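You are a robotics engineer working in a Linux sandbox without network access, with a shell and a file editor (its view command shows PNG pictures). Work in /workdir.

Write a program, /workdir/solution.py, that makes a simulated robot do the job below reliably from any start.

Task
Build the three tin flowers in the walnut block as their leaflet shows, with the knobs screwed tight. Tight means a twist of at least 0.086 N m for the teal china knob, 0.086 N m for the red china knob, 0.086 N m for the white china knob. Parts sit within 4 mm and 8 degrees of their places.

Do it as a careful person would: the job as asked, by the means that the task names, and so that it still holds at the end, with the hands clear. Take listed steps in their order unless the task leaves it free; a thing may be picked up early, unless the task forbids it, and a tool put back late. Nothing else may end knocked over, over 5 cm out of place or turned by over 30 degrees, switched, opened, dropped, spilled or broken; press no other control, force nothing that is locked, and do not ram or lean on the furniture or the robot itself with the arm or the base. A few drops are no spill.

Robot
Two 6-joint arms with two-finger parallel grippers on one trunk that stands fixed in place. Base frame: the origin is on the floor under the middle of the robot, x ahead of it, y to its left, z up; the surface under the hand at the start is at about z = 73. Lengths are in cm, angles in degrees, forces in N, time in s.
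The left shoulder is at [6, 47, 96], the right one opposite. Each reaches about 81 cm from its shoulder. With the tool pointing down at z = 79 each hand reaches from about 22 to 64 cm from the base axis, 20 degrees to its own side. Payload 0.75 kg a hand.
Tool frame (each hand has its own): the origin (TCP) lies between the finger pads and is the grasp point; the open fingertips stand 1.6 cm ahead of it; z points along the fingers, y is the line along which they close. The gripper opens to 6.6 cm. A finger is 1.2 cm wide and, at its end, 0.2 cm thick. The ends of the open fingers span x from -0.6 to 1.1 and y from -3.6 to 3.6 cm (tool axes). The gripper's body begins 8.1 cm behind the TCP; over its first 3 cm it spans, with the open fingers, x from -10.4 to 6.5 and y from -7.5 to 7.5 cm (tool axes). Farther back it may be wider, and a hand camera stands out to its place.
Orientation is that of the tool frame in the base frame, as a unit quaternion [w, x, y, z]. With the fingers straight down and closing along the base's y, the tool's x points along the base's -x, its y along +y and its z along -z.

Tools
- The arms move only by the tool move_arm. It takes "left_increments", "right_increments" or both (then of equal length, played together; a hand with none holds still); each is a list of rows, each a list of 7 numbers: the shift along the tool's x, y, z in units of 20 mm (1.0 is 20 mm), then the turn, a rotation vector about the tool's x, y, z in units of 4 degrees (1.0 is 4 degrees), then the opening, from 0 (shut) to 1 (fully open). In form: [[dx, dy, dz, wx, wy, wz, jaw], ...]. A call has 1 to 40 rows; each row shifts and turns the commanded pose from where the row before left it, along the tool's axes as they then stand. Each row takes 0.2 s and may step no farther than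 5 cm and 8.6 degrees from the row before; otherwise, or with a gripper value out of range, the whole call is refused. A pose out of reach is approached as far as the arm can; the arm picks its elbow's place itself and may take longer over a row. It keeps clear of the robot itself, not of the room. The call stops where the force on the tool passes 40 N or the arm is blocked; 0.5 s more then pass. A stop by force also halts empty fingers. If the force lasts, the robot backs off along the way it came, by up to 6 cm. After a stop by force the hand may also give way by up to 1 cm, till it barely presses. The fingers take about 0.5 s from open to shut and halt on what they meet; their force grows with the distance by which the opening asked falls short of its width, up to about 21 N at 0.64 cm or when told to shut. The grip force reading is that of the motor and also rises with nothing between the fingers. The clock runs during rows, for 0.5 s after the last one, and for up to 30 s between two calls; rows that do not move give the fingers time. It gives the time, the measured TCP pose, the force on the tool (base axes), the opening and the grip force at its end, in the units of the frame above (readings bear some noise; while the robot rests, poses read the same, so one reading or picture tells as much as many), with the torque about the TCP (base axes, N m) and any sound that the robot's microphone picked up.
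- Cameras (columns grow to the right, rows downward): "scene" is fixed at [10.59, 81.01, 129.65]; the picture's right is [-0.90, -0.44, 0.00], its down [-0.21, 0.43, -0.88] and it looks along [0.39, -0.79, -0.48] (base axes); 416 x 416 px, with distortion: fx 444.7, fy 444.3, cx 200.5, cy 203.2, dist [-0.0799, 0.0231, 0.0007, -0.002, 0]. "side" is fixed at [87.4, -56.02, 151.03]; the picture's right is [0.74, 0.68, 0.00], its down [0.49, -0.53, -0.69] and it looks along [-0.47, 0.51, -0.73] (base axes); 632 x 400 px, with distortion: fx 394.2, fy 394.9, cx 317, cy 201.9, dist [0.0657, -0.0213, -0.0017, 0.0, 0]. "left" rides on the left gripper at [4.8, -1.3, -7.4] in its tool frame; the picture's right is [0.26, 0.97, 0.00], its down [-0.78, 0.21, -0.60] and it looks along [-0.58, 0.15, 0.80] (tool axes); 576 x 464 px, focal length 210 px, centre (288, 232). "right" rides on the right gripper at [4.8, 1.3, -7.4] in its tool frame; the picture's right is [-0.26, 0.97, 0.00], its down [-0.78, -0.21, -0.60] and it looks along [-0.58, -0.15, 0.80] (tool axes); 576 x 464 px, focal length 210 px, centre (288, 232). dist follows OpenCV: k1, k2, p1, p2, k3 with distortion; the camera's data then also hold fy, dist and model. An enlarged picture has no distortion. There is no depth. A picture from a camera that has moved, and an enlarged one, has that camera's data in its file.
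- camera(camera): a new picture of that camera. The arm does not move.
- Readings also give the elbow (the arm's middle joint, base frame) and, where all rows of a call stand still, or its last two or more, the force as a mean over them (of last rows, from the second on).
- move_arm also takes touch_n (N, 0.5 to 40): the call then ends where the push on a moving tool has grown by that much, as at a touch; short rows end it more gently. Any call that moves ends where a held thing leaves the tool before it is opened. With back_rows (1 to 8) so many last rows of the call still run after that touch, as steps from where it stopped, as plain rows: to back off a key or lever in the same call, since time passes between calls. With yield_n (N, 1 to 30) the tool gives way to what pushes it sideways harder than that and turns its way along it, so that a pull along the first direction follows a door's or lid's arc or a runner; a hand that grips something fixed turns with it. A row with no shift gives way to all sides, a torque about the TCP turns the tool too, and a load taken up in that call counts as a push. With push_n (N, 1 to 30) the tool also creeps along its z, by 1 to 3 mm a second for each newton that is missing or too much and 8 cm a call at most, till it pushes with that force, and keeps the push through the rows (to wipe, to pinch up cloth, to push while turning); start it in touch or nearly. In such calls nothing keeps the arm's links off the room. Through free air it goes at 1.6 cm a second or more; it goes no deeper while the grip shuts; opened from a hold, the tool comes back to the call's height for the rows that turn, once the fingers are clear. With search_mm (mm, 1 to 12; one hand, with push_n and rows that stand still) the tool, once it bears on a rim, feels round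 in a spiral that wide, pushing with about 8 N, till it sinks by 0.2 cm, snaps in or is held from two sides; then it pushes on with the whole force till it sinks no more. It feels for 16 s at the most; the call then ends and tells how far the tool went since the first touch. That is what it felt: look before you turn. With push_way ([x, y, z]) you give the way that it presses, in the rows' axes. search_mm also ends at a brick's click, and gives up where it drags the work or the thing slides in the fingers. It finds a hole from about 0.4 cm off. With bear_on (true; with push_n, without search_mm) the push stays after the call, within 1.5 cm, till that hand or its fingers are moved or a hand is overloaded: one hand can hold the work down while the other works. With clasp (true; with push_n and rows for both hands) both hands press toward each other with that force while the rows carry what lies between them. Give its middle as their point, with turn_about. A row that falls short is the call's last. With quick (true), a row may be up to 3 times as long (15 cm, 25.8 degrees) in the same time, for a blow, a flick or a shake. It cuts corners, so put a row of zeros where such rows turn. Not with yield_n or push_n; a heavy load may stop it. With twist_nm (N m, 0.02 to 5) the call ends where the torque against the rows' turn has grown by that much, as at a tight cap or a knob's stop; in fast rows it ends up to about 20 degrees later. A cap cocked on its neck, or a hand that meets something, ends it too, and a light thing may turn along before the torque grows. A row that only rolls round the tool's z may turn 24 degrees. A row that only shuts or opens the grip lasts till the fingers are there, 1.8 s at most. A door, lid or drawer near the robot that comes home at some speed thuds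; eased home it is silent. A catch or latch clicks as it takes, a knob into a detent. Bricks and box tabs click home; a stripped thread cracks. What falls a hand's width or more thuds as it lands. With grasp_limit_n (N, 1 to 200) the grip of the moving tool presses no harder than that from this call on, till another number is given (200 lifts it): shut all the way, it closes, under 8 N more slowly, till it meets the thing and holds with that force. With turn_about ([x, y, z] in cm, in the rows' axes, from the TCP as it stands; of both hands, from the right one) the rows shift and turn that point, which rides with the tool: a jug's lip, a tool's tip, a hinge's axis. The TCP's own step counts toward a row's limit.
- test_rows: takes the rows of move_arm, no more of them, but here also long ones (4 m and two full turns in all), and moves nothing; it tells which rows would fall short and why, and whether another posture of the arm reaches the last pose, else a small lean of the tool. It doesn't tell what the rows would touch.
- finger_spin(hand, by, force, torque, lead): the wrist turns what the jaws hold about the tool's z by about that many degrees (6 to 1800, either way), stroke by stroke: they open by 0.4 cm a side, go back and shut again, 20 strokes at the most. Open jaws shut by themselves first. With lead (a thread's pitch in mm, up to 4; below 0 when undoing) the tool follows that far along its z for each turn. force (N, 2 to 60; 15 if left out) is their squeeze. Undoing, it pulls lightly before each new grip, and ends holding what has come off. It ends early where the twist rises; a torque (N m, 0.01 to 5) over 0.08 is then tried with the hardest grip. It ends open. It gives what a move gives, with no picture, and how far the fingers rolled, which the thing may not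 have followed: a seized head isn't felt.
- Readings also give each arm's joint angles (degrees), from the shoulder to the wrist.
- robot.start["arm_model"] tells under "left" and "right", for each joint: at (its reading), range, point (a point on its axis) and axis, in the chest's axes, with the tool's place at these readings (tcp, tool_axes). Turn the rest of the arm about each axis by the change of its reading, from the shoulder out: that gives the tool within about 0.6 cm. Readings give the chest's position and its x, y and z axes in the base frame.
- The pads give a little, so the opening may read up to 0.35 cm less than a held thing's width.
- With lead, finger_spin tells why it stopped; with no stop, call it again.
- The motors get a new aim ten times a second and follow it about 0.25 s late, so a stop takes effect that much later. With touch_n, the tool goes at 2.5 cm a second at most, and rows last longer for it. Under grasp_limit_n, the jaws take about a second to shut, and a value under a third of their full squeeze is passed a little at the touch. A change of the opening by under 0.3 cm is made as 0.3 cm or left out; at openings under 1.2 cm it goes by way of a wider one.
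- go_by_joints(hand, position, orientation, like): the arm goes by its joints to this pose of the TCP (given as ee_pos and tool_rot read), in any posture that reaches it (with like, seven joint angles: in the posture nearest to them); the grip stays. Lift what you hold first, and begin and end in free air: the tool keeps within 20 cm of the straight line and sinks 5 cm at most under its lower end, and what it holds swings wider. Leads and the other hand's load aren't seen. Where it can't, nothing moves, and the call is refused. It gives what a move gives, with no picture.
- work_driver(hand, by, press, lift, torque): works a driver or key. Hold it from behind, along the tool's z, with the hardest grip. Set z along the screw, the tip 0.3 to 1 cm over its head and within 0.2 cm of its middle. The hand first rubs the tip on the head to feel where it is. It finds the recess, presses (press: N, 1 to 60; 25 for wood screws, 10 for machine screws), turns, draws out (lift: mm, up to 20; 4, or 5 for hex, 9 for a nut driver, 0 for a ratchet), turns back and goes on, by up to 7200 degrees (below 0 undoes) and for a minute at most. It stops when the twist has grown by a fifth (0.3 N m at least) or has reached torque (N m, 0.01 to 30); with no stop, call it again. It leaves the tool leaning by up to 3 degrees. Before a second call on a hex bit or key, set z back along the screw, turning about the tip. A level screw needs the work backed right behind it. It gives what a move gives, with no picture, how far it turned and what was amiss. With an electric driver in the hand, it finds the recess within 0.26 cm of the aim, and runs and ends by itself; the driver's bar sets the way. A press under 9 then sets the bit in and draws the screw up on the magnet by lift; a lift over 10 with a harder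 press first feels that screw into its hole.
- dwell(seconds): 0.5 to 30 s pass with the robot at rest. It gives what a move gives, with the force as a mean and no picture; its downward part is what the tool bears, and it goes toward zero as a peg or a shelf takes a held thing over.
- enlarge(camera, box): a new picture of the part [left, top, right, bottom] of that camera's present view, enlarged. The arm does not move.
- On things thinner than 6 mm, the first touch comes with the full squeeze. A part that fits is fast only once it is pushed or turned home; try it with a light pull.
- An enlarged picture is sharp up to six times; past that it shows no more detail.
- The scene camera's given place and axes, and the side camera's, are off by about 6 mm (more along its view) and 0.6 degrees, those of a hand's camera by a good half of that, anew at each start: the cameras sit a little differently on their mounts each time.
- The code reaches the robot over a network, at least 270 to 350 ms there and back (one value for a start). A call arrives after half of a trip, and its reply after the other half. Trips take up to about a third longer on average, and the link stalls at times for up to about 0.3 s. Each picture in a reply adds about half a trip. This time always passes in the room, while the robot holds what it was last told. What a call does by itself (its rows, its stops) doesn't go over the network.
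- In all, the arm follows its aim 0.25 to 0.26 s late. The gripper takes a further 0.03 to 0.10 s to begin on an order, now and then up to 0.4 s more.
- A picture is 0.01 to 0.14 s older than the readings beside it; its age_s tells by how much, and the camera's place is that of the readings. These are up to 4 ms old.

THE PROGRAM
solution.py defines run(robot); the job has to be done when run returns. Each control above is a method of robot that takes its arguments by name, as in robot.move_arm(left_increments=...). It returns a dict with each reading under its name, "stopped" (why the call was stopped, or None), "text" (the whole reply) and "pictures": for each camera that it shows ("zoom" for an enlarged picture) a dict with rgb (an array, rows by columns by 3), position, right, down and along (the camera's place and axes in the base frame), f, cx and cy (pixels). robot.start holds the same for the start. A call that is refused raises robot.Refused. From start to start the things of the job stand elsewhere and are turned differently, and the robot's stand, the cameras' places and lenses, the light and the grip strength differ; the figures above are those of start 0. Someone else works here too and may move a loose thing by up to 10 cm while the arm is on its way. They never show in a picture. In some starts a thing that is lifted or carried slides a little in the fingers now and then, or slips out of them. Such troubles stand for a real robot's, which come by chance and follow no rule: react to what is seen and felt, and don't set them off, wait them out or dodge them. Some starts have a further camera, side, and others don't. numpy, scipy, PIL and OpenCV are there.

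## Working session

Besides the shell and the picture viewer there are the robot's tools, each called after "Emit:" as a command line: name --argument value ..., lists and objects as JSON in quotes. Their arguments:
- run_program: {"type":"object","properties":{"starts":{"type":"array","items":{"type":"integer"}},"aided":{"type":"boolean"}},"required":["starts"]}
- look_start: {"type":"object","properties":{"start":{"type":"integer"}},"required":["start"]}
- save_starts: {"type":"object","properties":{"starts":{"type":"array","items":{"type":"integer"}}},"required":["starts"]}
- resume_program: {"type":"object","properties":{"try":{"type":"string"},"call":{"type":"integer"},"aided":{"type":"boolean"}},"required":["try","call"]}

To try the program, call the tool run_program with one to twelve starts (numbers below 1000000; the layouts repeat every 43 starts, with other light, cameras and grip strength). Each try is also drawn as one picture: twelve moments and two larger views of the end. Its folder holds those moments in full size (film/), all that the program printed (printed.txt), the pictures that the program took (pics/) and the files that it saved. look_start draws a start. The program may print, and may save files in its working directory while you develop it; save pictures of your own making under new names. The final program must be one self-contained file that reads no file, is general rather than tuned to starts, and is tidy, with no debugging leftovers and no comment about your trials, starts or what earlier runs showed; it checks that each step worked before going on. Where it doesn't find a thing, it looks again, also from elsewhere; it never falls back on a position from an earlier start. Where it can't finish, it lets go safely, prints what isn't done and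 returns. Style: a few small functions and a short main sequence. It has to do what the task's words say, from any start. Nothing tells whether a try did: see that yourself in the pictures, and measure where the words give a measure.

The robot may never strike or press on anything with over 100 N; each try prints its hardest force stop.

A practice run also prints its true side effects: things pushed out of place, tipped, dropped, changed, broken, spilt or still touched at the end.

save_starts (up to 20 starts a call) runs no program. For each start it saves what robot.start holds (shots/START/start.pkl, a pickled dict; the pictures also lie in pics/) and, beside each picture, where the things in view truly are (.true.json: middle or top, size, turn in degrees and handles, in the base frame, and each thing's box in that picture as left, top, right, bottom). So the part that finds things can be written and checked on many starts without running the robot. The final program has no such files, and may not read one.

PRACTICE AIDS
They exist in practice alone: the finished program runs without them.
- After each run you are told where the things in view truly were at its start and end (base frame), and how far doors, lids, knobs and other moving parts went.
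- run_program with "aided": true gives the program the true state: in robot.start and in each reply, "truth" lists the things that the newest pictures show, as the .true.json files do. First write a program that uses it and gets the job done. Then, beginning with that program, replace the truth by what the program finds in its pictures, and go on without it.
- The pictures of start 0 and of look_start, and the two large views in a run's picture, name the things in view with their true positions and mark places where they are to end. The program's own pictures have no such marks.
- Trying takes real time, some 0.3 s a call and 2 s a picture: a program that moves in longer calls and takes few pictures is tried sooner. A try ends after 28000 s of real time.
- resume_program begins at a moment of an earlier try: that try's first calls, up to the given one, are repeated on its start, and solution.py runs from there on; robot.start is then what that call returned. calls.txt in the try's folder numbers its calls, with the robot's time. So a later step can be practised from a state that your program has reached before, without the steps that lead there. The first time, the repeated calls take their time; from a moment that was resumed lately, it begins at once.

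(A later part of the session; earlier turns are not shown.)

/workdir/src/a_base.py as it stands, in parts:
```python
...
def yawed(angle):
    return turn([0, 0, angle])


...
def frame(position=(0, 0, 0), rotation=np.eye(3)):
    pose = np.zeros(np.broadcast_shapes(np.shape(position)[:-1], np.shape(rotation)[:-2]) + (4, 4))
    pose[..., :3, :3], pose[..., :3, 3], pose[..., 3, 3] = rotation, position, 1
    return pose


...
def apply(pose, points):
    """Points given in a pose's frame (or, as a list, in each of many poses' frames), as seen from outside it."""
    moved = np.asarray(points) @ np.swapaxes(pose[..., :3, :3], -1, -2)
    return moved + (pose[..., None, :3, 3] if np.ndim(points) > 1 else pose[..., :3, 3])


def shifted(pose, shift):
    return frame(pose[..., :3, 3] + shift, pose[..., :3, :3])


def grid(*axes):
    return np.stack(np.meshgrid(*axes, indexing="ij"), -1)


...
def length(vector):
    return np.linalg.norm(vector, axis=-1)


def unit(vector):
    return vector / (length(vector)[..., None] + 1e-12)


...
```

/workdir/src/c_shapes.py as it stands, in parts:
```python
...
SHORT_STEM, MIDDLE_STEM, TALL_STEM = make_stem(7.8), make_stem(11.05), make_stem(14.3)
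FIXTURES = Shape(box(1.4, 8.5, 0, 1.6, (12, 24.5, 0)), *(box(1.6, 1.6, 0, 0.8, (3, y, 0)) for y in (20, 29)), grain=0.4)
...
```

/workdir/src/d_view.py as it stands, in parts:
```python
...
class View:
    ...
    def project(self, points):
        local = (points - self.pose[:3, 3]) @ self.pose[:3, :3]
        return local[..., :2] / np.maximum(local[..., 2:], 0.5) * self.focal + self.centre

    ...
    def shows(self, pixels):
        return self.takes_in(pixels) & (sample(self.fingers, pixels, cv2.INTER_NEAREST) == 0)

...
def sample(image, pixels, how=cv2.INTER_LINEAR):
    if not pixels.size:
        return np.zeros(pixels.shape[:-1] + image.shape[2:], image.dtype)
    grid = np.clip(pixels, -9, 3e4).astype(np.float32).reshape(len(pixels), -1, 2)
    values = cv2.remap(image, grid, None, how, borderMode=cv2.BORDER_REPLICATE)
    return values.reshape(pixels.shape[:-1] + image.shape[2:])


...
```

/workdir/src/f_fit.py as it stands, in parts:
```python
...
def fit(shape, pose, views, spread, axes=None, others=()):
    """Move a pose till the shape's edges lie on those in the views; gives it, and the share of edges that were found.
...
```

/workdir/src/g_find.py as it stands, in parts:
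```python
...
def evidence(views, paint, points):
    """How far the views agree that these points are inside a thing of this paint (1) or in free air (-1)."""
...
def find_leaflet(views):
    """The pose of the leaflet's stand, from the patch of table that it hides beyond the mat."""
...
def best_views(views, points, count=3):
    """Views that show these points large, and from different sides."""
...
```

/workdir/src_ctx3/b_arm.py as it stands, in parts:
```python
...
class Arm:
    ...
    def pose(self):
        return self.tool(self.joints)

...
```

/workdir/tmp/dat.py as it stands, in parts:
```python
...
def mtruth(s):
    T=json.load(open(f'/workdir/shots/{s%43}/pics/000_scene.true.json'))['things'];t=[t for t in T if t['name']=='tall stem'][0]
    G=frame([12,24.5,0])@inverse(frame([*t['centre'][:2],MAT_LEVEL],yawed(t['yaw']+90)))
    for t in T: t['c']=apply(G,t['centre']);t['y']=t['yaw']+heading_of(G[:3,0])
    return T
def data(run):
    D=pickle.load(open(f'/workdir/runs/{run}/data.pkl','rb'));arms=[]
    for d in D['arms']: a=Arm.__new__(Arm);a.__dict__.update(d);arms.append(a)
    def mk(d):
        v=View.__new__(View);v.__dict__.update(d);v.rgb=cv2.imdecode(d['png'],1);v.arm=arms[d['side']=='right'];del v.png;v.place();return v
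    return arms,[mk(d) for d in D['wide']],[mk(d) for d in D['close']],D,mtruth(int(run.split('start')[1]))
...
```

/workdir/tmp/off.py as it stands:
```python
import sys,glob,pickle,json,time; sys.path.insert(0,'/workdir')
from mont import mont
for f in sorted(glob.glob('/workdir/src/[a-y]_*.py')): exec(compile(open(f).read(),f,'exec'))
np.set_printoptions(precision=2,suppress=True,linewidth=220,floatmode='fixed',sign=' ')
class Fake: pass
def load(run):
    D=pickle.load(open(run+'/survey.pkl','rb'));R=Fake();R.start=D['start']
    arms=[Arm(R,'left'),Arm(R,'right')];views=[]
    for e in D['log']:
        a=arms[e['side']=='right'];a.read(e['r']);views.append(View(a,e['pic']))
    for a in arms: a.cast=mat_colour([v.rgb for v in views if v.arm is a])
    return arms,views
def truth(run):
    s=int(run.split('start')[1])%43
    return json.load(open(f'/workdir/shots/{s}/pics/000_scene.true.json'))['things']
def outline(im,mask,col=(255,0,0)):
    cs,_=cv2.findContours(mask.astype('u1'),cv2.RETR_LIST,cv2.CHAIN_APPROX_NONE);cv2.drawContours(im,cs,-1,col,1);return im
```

```bash
cd /workdir && cat exp/common.py exp/drag.py exp/stems.py exp/thread.py exp/knob.py exp/knob2.py
```

```text
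import pickle
np.set_printoptions(precision=2,suppress=True,linewidth=200)
SURVEY=[(30,15,104,0,0),(42,14,101,-45,8),(46,24,99,10,12),(44,36,103,60,-5),(30,36,98,-20,-5),(40,32,103,-150,-5),(38,26,97,-90,12),(34,16,95,-50,-15),(44,8,96,-10,20)]
LOG={};MORE={}
def keep(name,v):
    LOG[name]=dict(rgb=v.rgb,pose=v.pose,tool=v.tool,focal=v.focal,centre=v.centre,width=v.width,cast=v.arm.cast,side=v.arm.side);pickle.dump(LOG,open('views.pkl','wb'));return v
def park(arm): arm.follow(arm.sweep(arm.joints,arm.solve(frame([26,arm.sign*42,104],pointing(0)))))
def save(arms,mat,**more):
    pickle.dump(dict(mat=mat,more=more,arms=[{k:x for k,x in a.__dict__.items() if k not in('robot','reply','full')} for a in arms],full=[{k:x for k,x in a.full.__dict__.items() if k not in('arm','tones')} for a in arms]),open('calib.pkl','wb'))
def setup(robot):
    arms=[Arm(robot,'left'),Arm(robot,'right')];views=[]
    for arm in arms:
        s=arm.sign
        for x,y,z,h,l in SURVEY:
            arm.follow(arm.sweep(arm.joints,arm.solve(frame([x,s*y,z],pointing(s*h,l)))));views.append(snap(arm))
        arm.cast=mat_hue([v.rgb for v in views[-9:]]);park(arm)
    mat=calibrate(arms,views)
    save(arms,mat)
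    return arms,mat
def restore(robot,run):
    D=pickle.load(open(f'/workdir/runs/{run}/calib.pkl','rb'));arms=[]
    for d,f in zip(D['arms'],D['full']):
        a=Arm.__new__(Arm);a.__dict__.update(d);a.robot=robot;a.read(robot.start);a.full=View.__new__(View);a.full.__dict__.update(f,arm=a);arms.append(a)
    MORE.update(D.get('more',{}));return arms,D['mat']
def true_things(start,mat):
    import json
    T=json.load(open(f'/workdir/shots/{start}/pics/000_scene.true.json'))['things']
    t=[t for t in T if t['name']=='tall stem'][0]
    G=mat@frame([12,24.5,0])@inverse(frame([*t['centre'][:2],MAT_Z],yawed(t['yaw']+90)))
    return [(t['name'],G@frame([*t['centre'][:2],t['foot_top_z'][0]],yawed(t['yaw']))) for t in T]
def go(arm,pose,z=97):
    def pull(p):
        for i in range(20):
            if arm.solve(p)[2]>31: break
            p=shifted(p,unit((arm.shoulder-p[:3,3])*[1,1,0])*.5)
        return p
    if arm.pose[2,3]<z-1: arm.line(pull(shifted(arm.pose,UP*(z-arm.pose[2,3]))))
    top=pull(shifted(pose,UP*max(0,z-pose[2,3])));q=arm.solve(top);assert min(arm.slack(q),arm.slack(arm.solve(pose)))>-3,(q,pose)
    arm.follow(arm.sweep(arm.joints,q))
    if length(top[:3,3]-pose[:3,3])>.1: arm.line(pose)
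def state(arm,tag=''):
    r=arm.reply;s=arm.side;print(tag,'pos',arm.pose[:3,3],'w',arm.width,'grip',r[s+'_finger_force'],'F',r[s+'_force'],'M',r[s+'_torque'],r['stopped'] or '',flush=True)
def grab(arm,shape,P,height,head,lean=0,width=6.6,name='x',low=0):
    R=pointing(head,lean);g=frame(P[:3,3]+UP*height-R@[.27,0,1.2],R)
    arm.jaw=width/6.6;go(arm,shifted(g,UP*4))
    v=keep(name+'_near',zoom(arm,apply(P,shape.skin),.8));P,q=fit(shape,P,[v],[.3,.3,.02,.5,.5,8]);print(name,'fit',P[:3,3],heading_of(P[:3,0]),q)
    g=frame(P[:3,3]+UP*height-R@[.27,0,1.2],R);arm.line(shifted(g,UP*1.5));arm.line(g);arm.settle(g,[0,0,1]);state(arm,'at');print(' miss',arm.pose[:3,3]-g[:3,3]);arm.grip(0);arm.grip(0);state(arm,'shut');rel=inverse(arm.pose)@P
    arm.line(shifted(g,UP*4));v=keep(name+'_held',zoom(arm,apply(arm.pose@rel,shape.skin),.8))
    Q,q=fit(shape,arm.pose@rel,[v],[.15,.1,.1,1.5,2,5],arm.pose@frame([.27,0,1.2]));D=inverse(arm.pose@rel)@Q;print(name,'held',q,D[:3,3],turn_of(D[:3,:3]))
    return inverse(arm.pose)@Q
def move(arm,shape,P,h,head,w,to,name):
    rel=grab(arm,shape,P,h,head,0,w,name)
    g=frame([*to,MAT_Z+.05])@frame(rotation=(arm.pose@rel)[:3,:3])@inverse(rel);go(arm,g,85);arm.grip(w);arm.line(shifted(g,UP*10))
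def run(robot):
    arms,mat=restore(robot,'011_start3');T=true_things(3,mat);L,R=arms;B=T[0][1];LOG['B']=B
    move(R,PINION,T[5][1],.9,50,3.2,(33,-24),'pinion');move(R,KNOB,T[15][1],1.2,50,4,(40,-28),'knob');park(R)
    move(L,SLEEVE,T[12][1],1.6,33,3,(33,22),'sleeve')
    tip=np.array([.27,0,1.67]);rel=frame([-3.6,0,3.8],pointing(90,20))@frame(-tip);L.jaw=1
    go(L,shifted(B@rel,UP*4),90);v=keep('blockn',zoom(L,apply(B,[[-9,0,3.8],[2,0,3.8]]),2));B,q=fit(BLOCK,B,[v],[.3,.3,.02,.1,.1,1]);print('block',B[:3,3],heading_of(B[:3,0]),q)
    g=B@rel;L.line(shifted(g,UP*.8));L.settle(shifted(g,UP*.8),tip)
    L.line(shifted(g,UP*-.6),step=.3,free=False);state(L,'in');print('  tip',apply(inverse(g)@L.pose,tip)-tip);L.grip(0);state(L,'shut')
    keep('in',zoom(L,apply(B,[[-9,0,3.8],[2,0,3.8]]),2));last=B
    for goal in (frame([42,0,MAT_Z],yawed(-50)),frame([33,0,MAT_Z],yawed(-90))):
        path=between(last,goal,.8,2);L.follow(L.solve(shifted(path@rel,UP*-.5)),free=False);last=goal;state(L,'drag');E=L.pose@inverse(rel);print('  block',E[:3,3],heading_of(E[:3,0]))
    L.grip(6.6);L.line(shifted(L.pose,UP*7));v=keep('end',zoom(L,apply(last,BLOCK.skin),0));B,q=fit(BLOCK,last,[v],[.5,.5,.02,.1,.1,3]);print('block',B[:3,3],heading_of(B[:3,0]),q)
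    park(L);save(arms,mat,B=B)
TIP=np.array([.27,0,1.2])
def run(robot):
    arms,mat=restore(robot,'014_start3');T=true_things(3,mat);L,R=arms;B=MORE['B'];S={}
    for name,shape,k,hx,head,lean,deep in(('short',SHORT_STEM,11,7.2,0,20,2.5),('middle',MIDDLE_STEM,1,-7.2,0,10,2.5),('tall',TALL_STEM,6,0,-45,10,2.5)):
        rel=grab(L,shape,T[k][1],shape.height-deep,head,lean,2.5,name)
        L.line(shifted(L.pose,UP*5));goal=B@frame([hx,0,.6]);hover=shifted(goal,UP*(3.2+1.2))
        go(L,hover@inverse(rel),min(L.pose[2,3],hover[2,3]+shape.height+5))
        for attempt in range(3):
            pts=np.r_[apply(L.pose@rel,shape.skin),apply(goal,[[0,0,3.2]])]
            v=keep(f'{name}_hover{attempt}',zoom(L,pts,1.5));Q,q=fit(shape,L.pose@rel,[v],[.1,.05,.05,1,1.5,3],L.pose@frame(TIP));D=inverse(L.pose@rel)@Q;rel=inverse(L.pose)@Q
            B2,q2=fit(BLOCK,B,[v],[.15,.15,.01,.01,.01,1],others=[(shape,Q)]);goal=B2@frame([hx,0,.6]);print(' held',q,D[:3,3],turn_of(D[:3,:3]),'block',q2,(goal[:3,3]-apply(B,[hx,0,.6])));B=B2
            g=shifted(goal,UP*3.2)@inverse(rel);foot=rel[:3,3]
            L.line(shifted(g,UP*.4));L.settle(shifted(g,UP*.4),foot);print('  above',apply(L.pose,foot)-apply(g,foot))
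            L.line(shifted(g,UP*-.8),step=.3,free=False);state(L,'in');e=apply(L.pose,foot)-apply(g,foot);print('  foot',e)
            if e[2]<-.45: break
            L.line(shifted(g,UP*1.2))
        L.line(shifted(g,UP*-3.5),step=.5,free=False);state(L,'home');print('  foot',apply(L.pose,foot)-apply(g,foot))
        L.grip(2.5);L.line(shifted(L.pose,UP*(deep+2)));v=keep(name+'_done',zoom(L,apply(goal,shape.skin),1.5));Q,q=fit(shape,goal,[v],[.05,.05,.2,1,1,2],shifted(goal,UP*2),[(BLOCK,B)]);D=inverse(goal)@Q;print(' done',q,D[:3,3],turn_of(D[:3,:3]));S[name]=Q
    go(L,shifted(L.pose,UP*3));park(L);save(arms,mat,B=B,S=S)
TIP=np.array([.27,0,1.2])
def thread(arm,name,shape,rel,stem,P,stack,z,yaw,down,width):
    goal=P@frame([0,0,z],yawed(yaw));top=stem.height-z
    g=shifted(goal,P[:3,2]*top)@inverse(rel);fw=-unit(g[:3,0]*[1,1,0])
    stand=shifted(g,UP*3.5+fw*(3.5+8*g[2,0]));go(arm,stand,max(stand[2,3],96))
    v=keep(name+'_stand',zoom(arm,np.r_[apply(arm.pose@rel,shape.skin),apply(P,[[0,0,stem.height],[0,0,z]])],.8))
    Q,q=fit(shape,arm.pose@rel,[v],[.1,.05,.05,1,1.5,3],arm.pose@frame(TIP));D=inverse(arm.pose@rel)@Q;rel=inverse(arm.pose)@Q
    P2,q2=fit(stem,P,[v],[.05,.05,.01,1,1,1],shifted(P,UP),[(shape,Q),(BLOCK,MORE['B'])]+stack);print(name,'held',round(q,2),D[:3,3],turn_of(D[:3,:3]),'tip',round(q2,2),apply(P2,[0,0,stem.height])-apply(P,[0,0,stem.height]));P=P2
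    LOG[name+'_stand']['fits']=(Q,P)
    goal=P@frame([0,0,z],yawed(yaw));g=shifted(goal,P[:3,2]*top)@inverse(rel);foot=rel[:3,3];arm.line(shifted(g,UP*1.5))
    for attempt in range(3):
        arm.line(shifted(g,UP*.5));arm.settle(shifted(g,UP*.5),foot);a=apply(arm.pose,foot)-apply(g,foot)
        arm.line(shifted(g,UP*-.8),step=.3,free=False);e=apply(arm.pose,foot)-apply(g,foot);print('  above',a,'in',e,arm.reply[arm.side+'_force'])
        if e[2]<-.45: break
        arm.line(shifted(g,UP*1.2))
    down=min(down,top+.1);arm.line(shifted(g,-P[:3,2]*down),step=.6,free=False);print('  home',down,apply(arm.pose,foot)-apply(g,foot),arm.reply[arm.side+'_force'],arm.width)
    arm.grip(width);arm.line(shifted(g,UP*3));v=keep(name+'_done',zoom(arm,apply(goal,shape.skin),1.5));Q,q=fit(shape,goal,[v],[.1,.1,.2,1,1,8],None,[(stem,P)]);D=inverse(goal)@Q;print('  done',round(q,2),D[:3,3],turn_of(D[:3,:3]),flush=True)
    stack.append((shape,Q));return P
def run(robot):
    arms,mat=restore(robot,'015_start3');T=true_things(3,mat);L,R=arms;B=MORE['B']
    stems=dict(short=SHORT_STEM,middle=MIDDLE_STEM,tall=TALL_STEM);S=dict(short=B@frame([7.2,0,1.6]),middle=B@frame([-7.2,0,1.6]),tall=B@frame([0,0,1.6]));K={k:[] for k in S}
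    for n,P,yaw,lean,down in(('short',frame([33.1,22,MAT_Z],yawed(33)),30,30,1.5),('middle',T[7][1]@frame(rotation=yawed(180)),25,5,5),('tall',T[2][1]@frame(rotation=yawed(180)),-20,25,8)):
        rel=grab(L,SLEEVE,P,1.6,heading_of(P[:3,0]),lean,3,'sleeve_'+n);S[n]=thread(L,'sleeve_'+n,SLEEVE,rel,stems[n],S[n],K[n],3.2,yaw,down,2.6)
    for n,sh,P,h in(('middle',SHORT_SPINDLE,T[3][1],2.4),('tall',LONG_SPINDLE,T[8][1],5.6)):
        P=frame(P[:3,3],yawed(0));rel=grab(L,sh,P,h,-10,20,3.2,'spindle_'+n);rel=rel@frame(rotation=yawed(-heading_of((L.pose@rel)[:3,0])));S[n]=thread(L,'spindle_'+n,sh,rel,stems[n],S[n],K[n],5.4,50,9,3)
    park(L);Z=dict(short=5.4,middle=8.6,tall=11.8)
    for n,k,lean,hd in(('short',13,10,25),('middle',4,30,29),('tall',9,20,28)):
        rel=grab(R,TIN,T[k][1],.9,hd,lean,6.6,'tin_'+n);d=heading_of((R.pose@rel)[:3,0])-hd+87+(60 if n=='middle' else 50);S[n]=thread(R,'tin_'+n,TIN,rel,stems[n],S[n],K[n],Z[n],round(d/30)*30,9,6.6)
    for n,P,lean,hd in(('short',frame([33,-24,MAT_Z],yawed(-160)),10,25),('middle',T[10][1]@frame(rotation=yawed(8)),30,29),('tall',T[14][1]@frame(rotation=yawed(8)),20,28)):
        rel=grab(R,PINION,P,1,hd,lean,3,'pinion_'+n);d=heading_of((R.pose@rel)[:3,0])-hd+87+(60 if n=='middle' else 50);S[n]=thread(R,'pinion_'+n,PINION,rel,stems[n],S[n],K[n],Z[n]+.2,round(d/30)*30,9,2.3)
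    go(R,shifted(R.pose,UP*2));park(R);save(arms,mat,B=B,S=S,K={n:[p for s,p in K[n]] for n in K})
def run(robot):
    arms,mat=restore(robot,'015_start3');L,R=arms;B=MORE['B'];P=B@frame([7.2,0,1.6]);stem=SHORT_STEM
    for a in arms: a.lose_aim()
    arm=R;K=frame([47.36,-22.80,MAT_Z],yawed(13));Rr=pointing(60)
    arm.jaw=4/6.6;g=frame(K[:3,3]+UP*2.3,Rr);go(arm,shifted(g,UP*4))
    v=zoom(arm,apply(K,KNOB.skin),.8);K,q=fit(KNOB,K,[v],[.3,.3,.02,.5,.5,12]);g=frame(K[:3,3]+UP*2.3,Rr)
    def err(t): print(t,arm.pose[:3,3]-g[:3,3],arm.joints-arm.solve(g))
    arm.line(shifted(g,UP*1.5));err('a');arm.line(g);err('b')
    for i in range(3): arm.settle(g,[0,0,1],tries=1);err('c')
    arm.grip(0);err('shut');rel=inverse(arm.pose)@K;print(q,rel[:3,3]);Rr=pointing(120)
    g=frame(apply(P,[0,0,7.8])+UP*2.3,Rr);go(arm,shifted(g,UP*3.5-Rr[:,0]*2.5))
    v=keep('stand',zoom(arm,np.r_[apply(arm.pose@rel,KNOB.skin),apply(P,[[0,0,7.8],[0,0,6]])],.8))
    Q,q=fit(KNOB,arm.pose@rel,[v],[.1,.05,.05,1,1.5,3],arm.pose@frame([0,0,1]));rel=inverse(arm.pose)@Q;foot=rel[:3,3]
    P,q2=fit(stem,P,[v],[.05,.05,.01,1,1,1],shifted(P,UP),[(KNOB,Q),(PINION,P@frame([0,0,5.6])),(TIN,P@frame([0,0,5.4]))]);print(q,q2,foot)
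    tip=apply(P,[0,0,7.8]);g=frame(tip-Rr@foot,Rr);arm.line(shifted(g,UP*1.5));arm.line(shifted(g,UP*.5));arm.settle(shifted(g,UP*.5),foot)
    def show(t): state(arm,t);print('   foot',apply(arm.pose,foot)-tip,'lag',arm.aim[5]-arm.joints[5],flush=True)
    show('above');arm.line(shifted(g,UP*-.7),step=.3,free=False);show('in');arm.line(shifted(g,UP*-1.0),step=.3,free=False);show('in2')
    arm.grip(3.3);keep('in',zoom(arm,[tip],2.5));g=frame([*tip[:2],arm.pose[2,3]-.1],Rr);arm.line(g);arm.settle(g);err('centred');save(arms,mat,B=B,P=P)
    a0=arm.aim.copy();roll=np.eye(6)[5]
    for i in range(14):
        arm.grip(0);out=[]
        for k in(1,2,3):
            arm.send([a0+roll*(20*k-d) for d in(13,6,0,0)]);out.append((float(round(arm.aim[5]-arm.joints[5],2)),arm.reply['right_torque'][2]))
        print(i,out,arm.width,arm.pose[:3,3]-g[:3,3],[l for l in arm.reply['text'].split('\n') if not l.startswith(('left','right','chest','t:'))],flush=True)
        if out[-1][0]>4: break
        arm.grip(3.3);arm.send([a0])
    arm.grip(3.3);keep('turned',zoom(arm,[tip],2.5));arm.line(shifted(arm.pose,UP*6));keep('end',zoom(arm,[tip],3.5))
def run(robot):
    arms,mat=restore(robot,'020_start3');L,R=arms;B=MORE['B'];P=MORE['P'];arm=R;tip=apply(P,[0,0,7.8]);roll=np.eye(6)[5];a0=arm.aim.copy()
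    O=frame(tip+[12,14,5],pointing(-130,50));q=L.solve(O);print(q);L.follow(L.sweep(L.joints,q))
    def look(n):
        v=keep(n,zoom(L,[tip],2.5));Q,q=max((fit(KNOB,P@frame([0,0,z],yawed(a)),[v],[.05,.05,.2,.5,.5,8],None,fingers_at(arm.pose,arm.width)) for z in(6.9,7.3) for a in(0,18)),key=lambda r:r[1]);return 'knob z %.2f q %.2f'%(apply(inverse(P),Q[:3,3])[2],q)
    print(look('start'));g=arm.pose
    for i in range(40):
        arm.grip(0);arm.send([a0+roll*a for a in(8,16,24,32,40,48,56,60,60,60)]);lag=arm.aim[5]-arm.joints[5]
        print(i,'lag %.2f'%lag,arm.reply['right_torque'][2],arm.width,arm.pose[:3,3]-g[:3,3],[l for l in arm.reply['text'].split('\n') if not l.startswith(('left','right','chest','t:'))],look(f's{i}') if i%5==4 else '',flush=True)
        if lag>2: break
        arm.grip(3.3);arm.send([a0])
    print(look('end'));save(arms,mat,B=B,P=P,a0=a0)
```

View /workdir/start0/pics/000_scene.png

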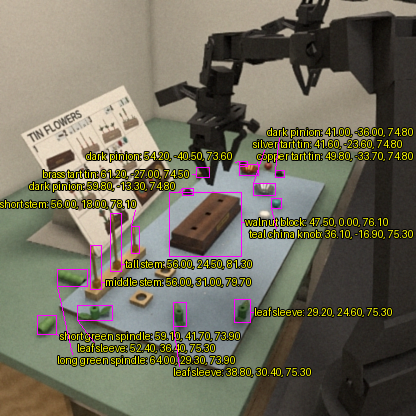

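View /workdir/start0/pics/000_side.png

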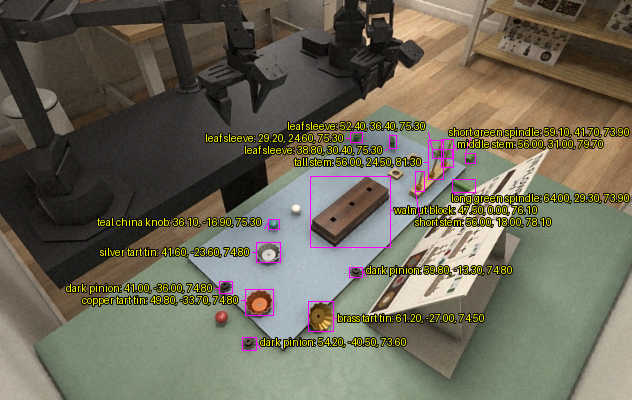

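```bash
cd /workdir/tmp && export OMP_NUM_THREADS=1 && cat > l1.py <<'E'
from dat import *
ims=[]
for st in (0,1,4,7,9,12,15,20):
    arms,W,C,D,T=data(f'022_start{st}');LF=find_leaflet(W)
    P=apply(LF,grid(np.linspace(1,0,300),np.linspace(21,-21,420))@np.array([[15,0,26.5],[0,1,0]]))
    v=max(W,key=lambda v:v.shows(v.project(P[::10,::10])).mean()**2/length(v.pose[:3,3]-P.mean((0,1))))
    ims.append(np.clip(sample(v.rgb,v.project(P))*1.2,0,255).astype('u1'))
cv2.imwrite('a.png',np.vstack([np.hstack(ims[:4]),np.hstack(ims[4:])])[...,::-1])
E
python3 l1.py; python3 - <<'E'
import sys; sys.path.insert(0,'/workdir/tmp')
from dat import *
T=mtruth(0); print(T[0]); print(T[3])
for s in range(28):
    T=mtruth(s); b=T[0]; print(s, b['c'][:2], round(b['y']), 'mat', (np.array(b['centre'])-b['c'])[:2], end=' | ' if s%3<2 else '\n')
E
```

```text
{'name': 'walnut block', 'centre': [47.5, 0.0, 76.1], 'size': [22.4, 8.4, 3.8], 'yaw': -90.0, 'tilt': 0, 'foot_top_z': [74.2, 78.0], 'box': [169, 192, 241, 256], 'c': array([ 3.50,  0.00,  1.90]), 'y': np.float64(-90.0)}
{'name': 'short green spindle', 'centre': [59.1, 41.7, 73.9], 'size': [1.9, 1.9, 3.2], 'yaw': 1.0, 'tilt': 90, 'foot_top_z': [72.6, 75.3], 'box': [37, 315, 56, 334], 'c': array([15.10, 41.70, -0.30]), 'y': np.float64(1.0)}
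0 [ 3.50  0.00] -90 mat [ 44.00   0.00] | 1 [-1.10 -1.10] 129 mat [ 44.00   0.00] | 2 [ 3.27  0.05] -90 mat [39.13 -4.95]
3 [ 3.50  0.00] -90 mat [ 44.00   0.00] | 4 [ 3.50  0.00] -90 mat [ 39.00   0.00] | 5 [ 3.50  0.00] -90 mat [ 39.00   0.00]
6 [ 3.50  0.00] -90 mat [ 39.00   0.00] | 7 [ 2.40 -6.40] 7 mat [ 44.00 -10.00] | 8 [ 3.63 -0.05] -90 mat [ 48.07 -10.25]
9 [ 3.50  0.00] -90 mat [ 44.00   0.00] | 10 [ 4.50 -7.60] -178 mat [ 49.00   0.00] | 11 [ 3.50  0.00] -90 mat [ 44.00 -10.00]
12 [ 3.50  0.00] -90 mat [39.00 -5.00] | 13 [ 3.50  0.00] -90 mat [ 44.00   0.00] | 14 [ 3.50  0.00] -90 mat [ 44.00   0.00]
15 [ 3.50  0.00] -90 mat [49.00 -5.00] | 16 [ 3.50  0.00] -90 mat [ 44.00   0.00] | 17 [ 3.50  0.00] -90 mat [ 44.00   0.00]
18 [ 3.50  0.00] -90 mat [ 44.00   5.00] | 19 [ 9.80 -3.00] -106 mat [ 44.00   0.00] | 20 [ 4.90 -4.40] 159 mat [44.00 -5.00]
21 [ 3.50  0.00] -90 mat [ 44.00   0.00] | 22 [ 3.50  0.00] -90 mat [ 49.00   5.00] | 23 [-0.70 -6.10] -180 mat [ 44.00   5.00]
24 [ 3.47 -0.05] -90 mat [43.13 -0.65] | 25 [ 3.50  0.00] -90 mat [ 44.00   0.00] | 26 [-2.10 -0.20] -26 mat [ 44.00 -10.00]
27 [ 3.50  0.00] -90 mat [49.00 -5.00] | 
```

View /workdir/tmp/a.png

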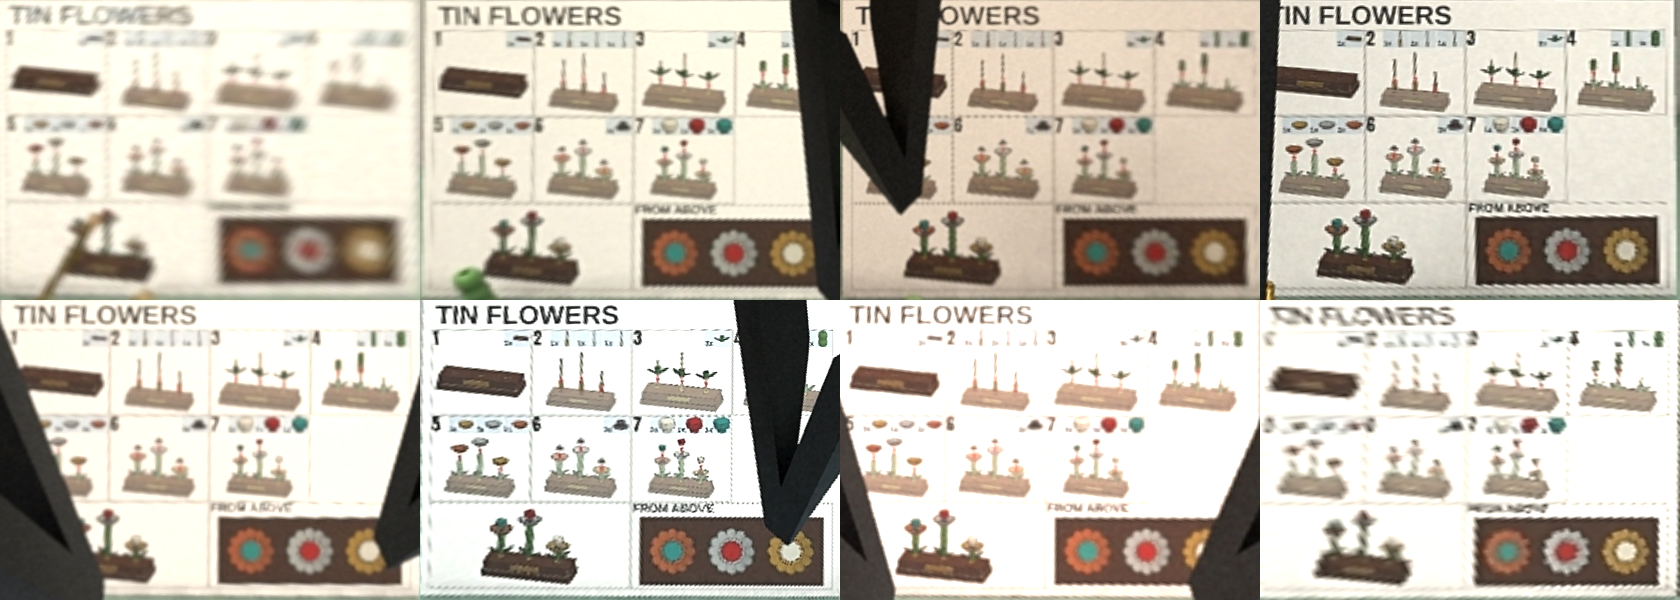

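```bash
cd /workdir/tmp && export OMP_NUM_THREADS=1 && cat > l2.py <<'E'
from dat import *
ims=[]
for st in (0,1,4,7,9,12,15,20):
    arms,W,C,D,T=data(f'022_start{st}');B=frame([*T[0]['c'][:2],0],yawed(T[0]['y']))
    patch=grid(np.linspace(-3,3,13),[-3.8],[2.3,2.65,3.0]).reshape(-1,3)
    def brass(pose,paint):
        points=apply(pose,patch);f=[v for v in W if unit(points.mean(0)-v.pose[:3,3])@pose[:3,1]>.2]
        return len(f),round(float(evidence(f,paint,points).mean()),2)
    out=[brass(B@frame(rotation=yawed(a)),p) for a in (0,180) for p in('brass','walnut')]
    for sh,y in((SHORT_STEM,18),(TALL_STEM,24.5),(MIDDLE_STEM,31)):
        P=frame([12,y,0],yawed(-90));pts=apply(P,np.linspace([0,0,3.5],[0,0,sh.height-.3],9));ft=apply(P,np.linspace([0,0,2],[0,0,3],5))
        vs=best_views(W,apply(P,sh.corners));q=fit(sh,P,vs,[.1,.1,.02,.5,.5,2],others=[(FIXTURES,np.eye(4))])[1];q0=fit(sh,shifted(P,[-6,0,0]),vs,[.1,.1,.02,.5,.5,2])[1]
        out.append(f'q{q:.2f}/{q0:.2f} '+' '.join(f'{p[:2]}{evidence(vs,p,pts).mean():.1f}/{evidence(vs,p,ft).mean():.1f}' for p in('brass','any')))
    print(st,*out)
    if st in(0,4,9,12):
        x,y=vs[0].project(np.array([12,24.5,5.])).astype(int);ims.append(cv2.resize(np.pad(vs[0].rgb,((100,100),(100,100),(0,0)))[y:y+200,x:x+200],None,fx=2,fy=2))
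cv2.imwrite('a.png',np.hstack(ims)[...,::-1])
E
python3 l2.py
```

```text
0 (10, 0.93) (10, -0.81) (0, 0.0) (0, 0.0) q0.54/0.11 br0.7/0.9 an0.9/0.9 q0.64/0.10 br0.8/0.9 an0.9/0.9 q0.57/0.13 br0.9/0.9 an0.9/0.9
1 (8, 0.84) (8, -0.61) (11, -0.8) (11, 0.9) q0.57/0.10 br0.9/0.9 an0.9/0.9 q0.65/0.06 br0.8/0.9 an0.9/0.9 q0.59/0.09 br0.9/0.9 an0.9/0.9
4 (5, 0.59) (5, -0.5) (4, -0.54) (4, 0.79) q0.58/0.15 br0.8/0.9 an0.9/0.9 q0.72/0.10 br0.9/0.9 an0.9/0.9 q0.62/0.11 br0.9/0.9 an0.9/0.9
7 (7, 0.91) (7, -0.79) (14, -0.81) (14, 0.93) q0.58/0.11 br0.7/0.9 an0.9/0.9 q0.68/0.10 br0.9/0.9 an0.9/0.9 q0.73/0.13 br0.8/0.8 an0.9/0.9
9 (10, 0.9) (10, -0.82) (0, 0.0) (0, 0.0) q0.55/0.08 br0.6/0.9 an0.9/0.9 q0.64/0.11 br0.7/0.9 an0.9/0.9 q0.60/0.09 br0.9/0.9 an0.9/0.9
12 (5, 0.59) (5, -0.67) (3, -0.54) (3, 0.03) q0.59/0.10 br0.9/0.9 an0.9/0.9 q0.70/0.10 br0.9/0.9 an0.9/0.9 q0.67/0.17 br0.9/0.9 an0.9/0.9Traceback (most recent call last):
  File "/workdir/tmp/l2.py", line 16, in <module>
    x,y=vs[0].project(np.array([12,24.5,5.])).astype(int);ims.append(cv2.resize(np.pad(vs[0].rgb,((100,100),(100,100),(0,0)))[y:y+200,x:x+200],None,fx=2,fy=2))
                                                                     ~~~~~~~~~~^^^^^^^^^^^^^^^^^^^^^^^^^^^^^^^^^^^^^^^^^^^^^^^^^^^^^^^^^^^^^^^^^^^^^^^^^^^^^^^
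cv2.error: OpenCV(4.12.0) /io/opencv/modules/imgproc/src/resize.cpp:4208: error: (-215:Assertion failed) !ssize.empty() in function 'resize'
```

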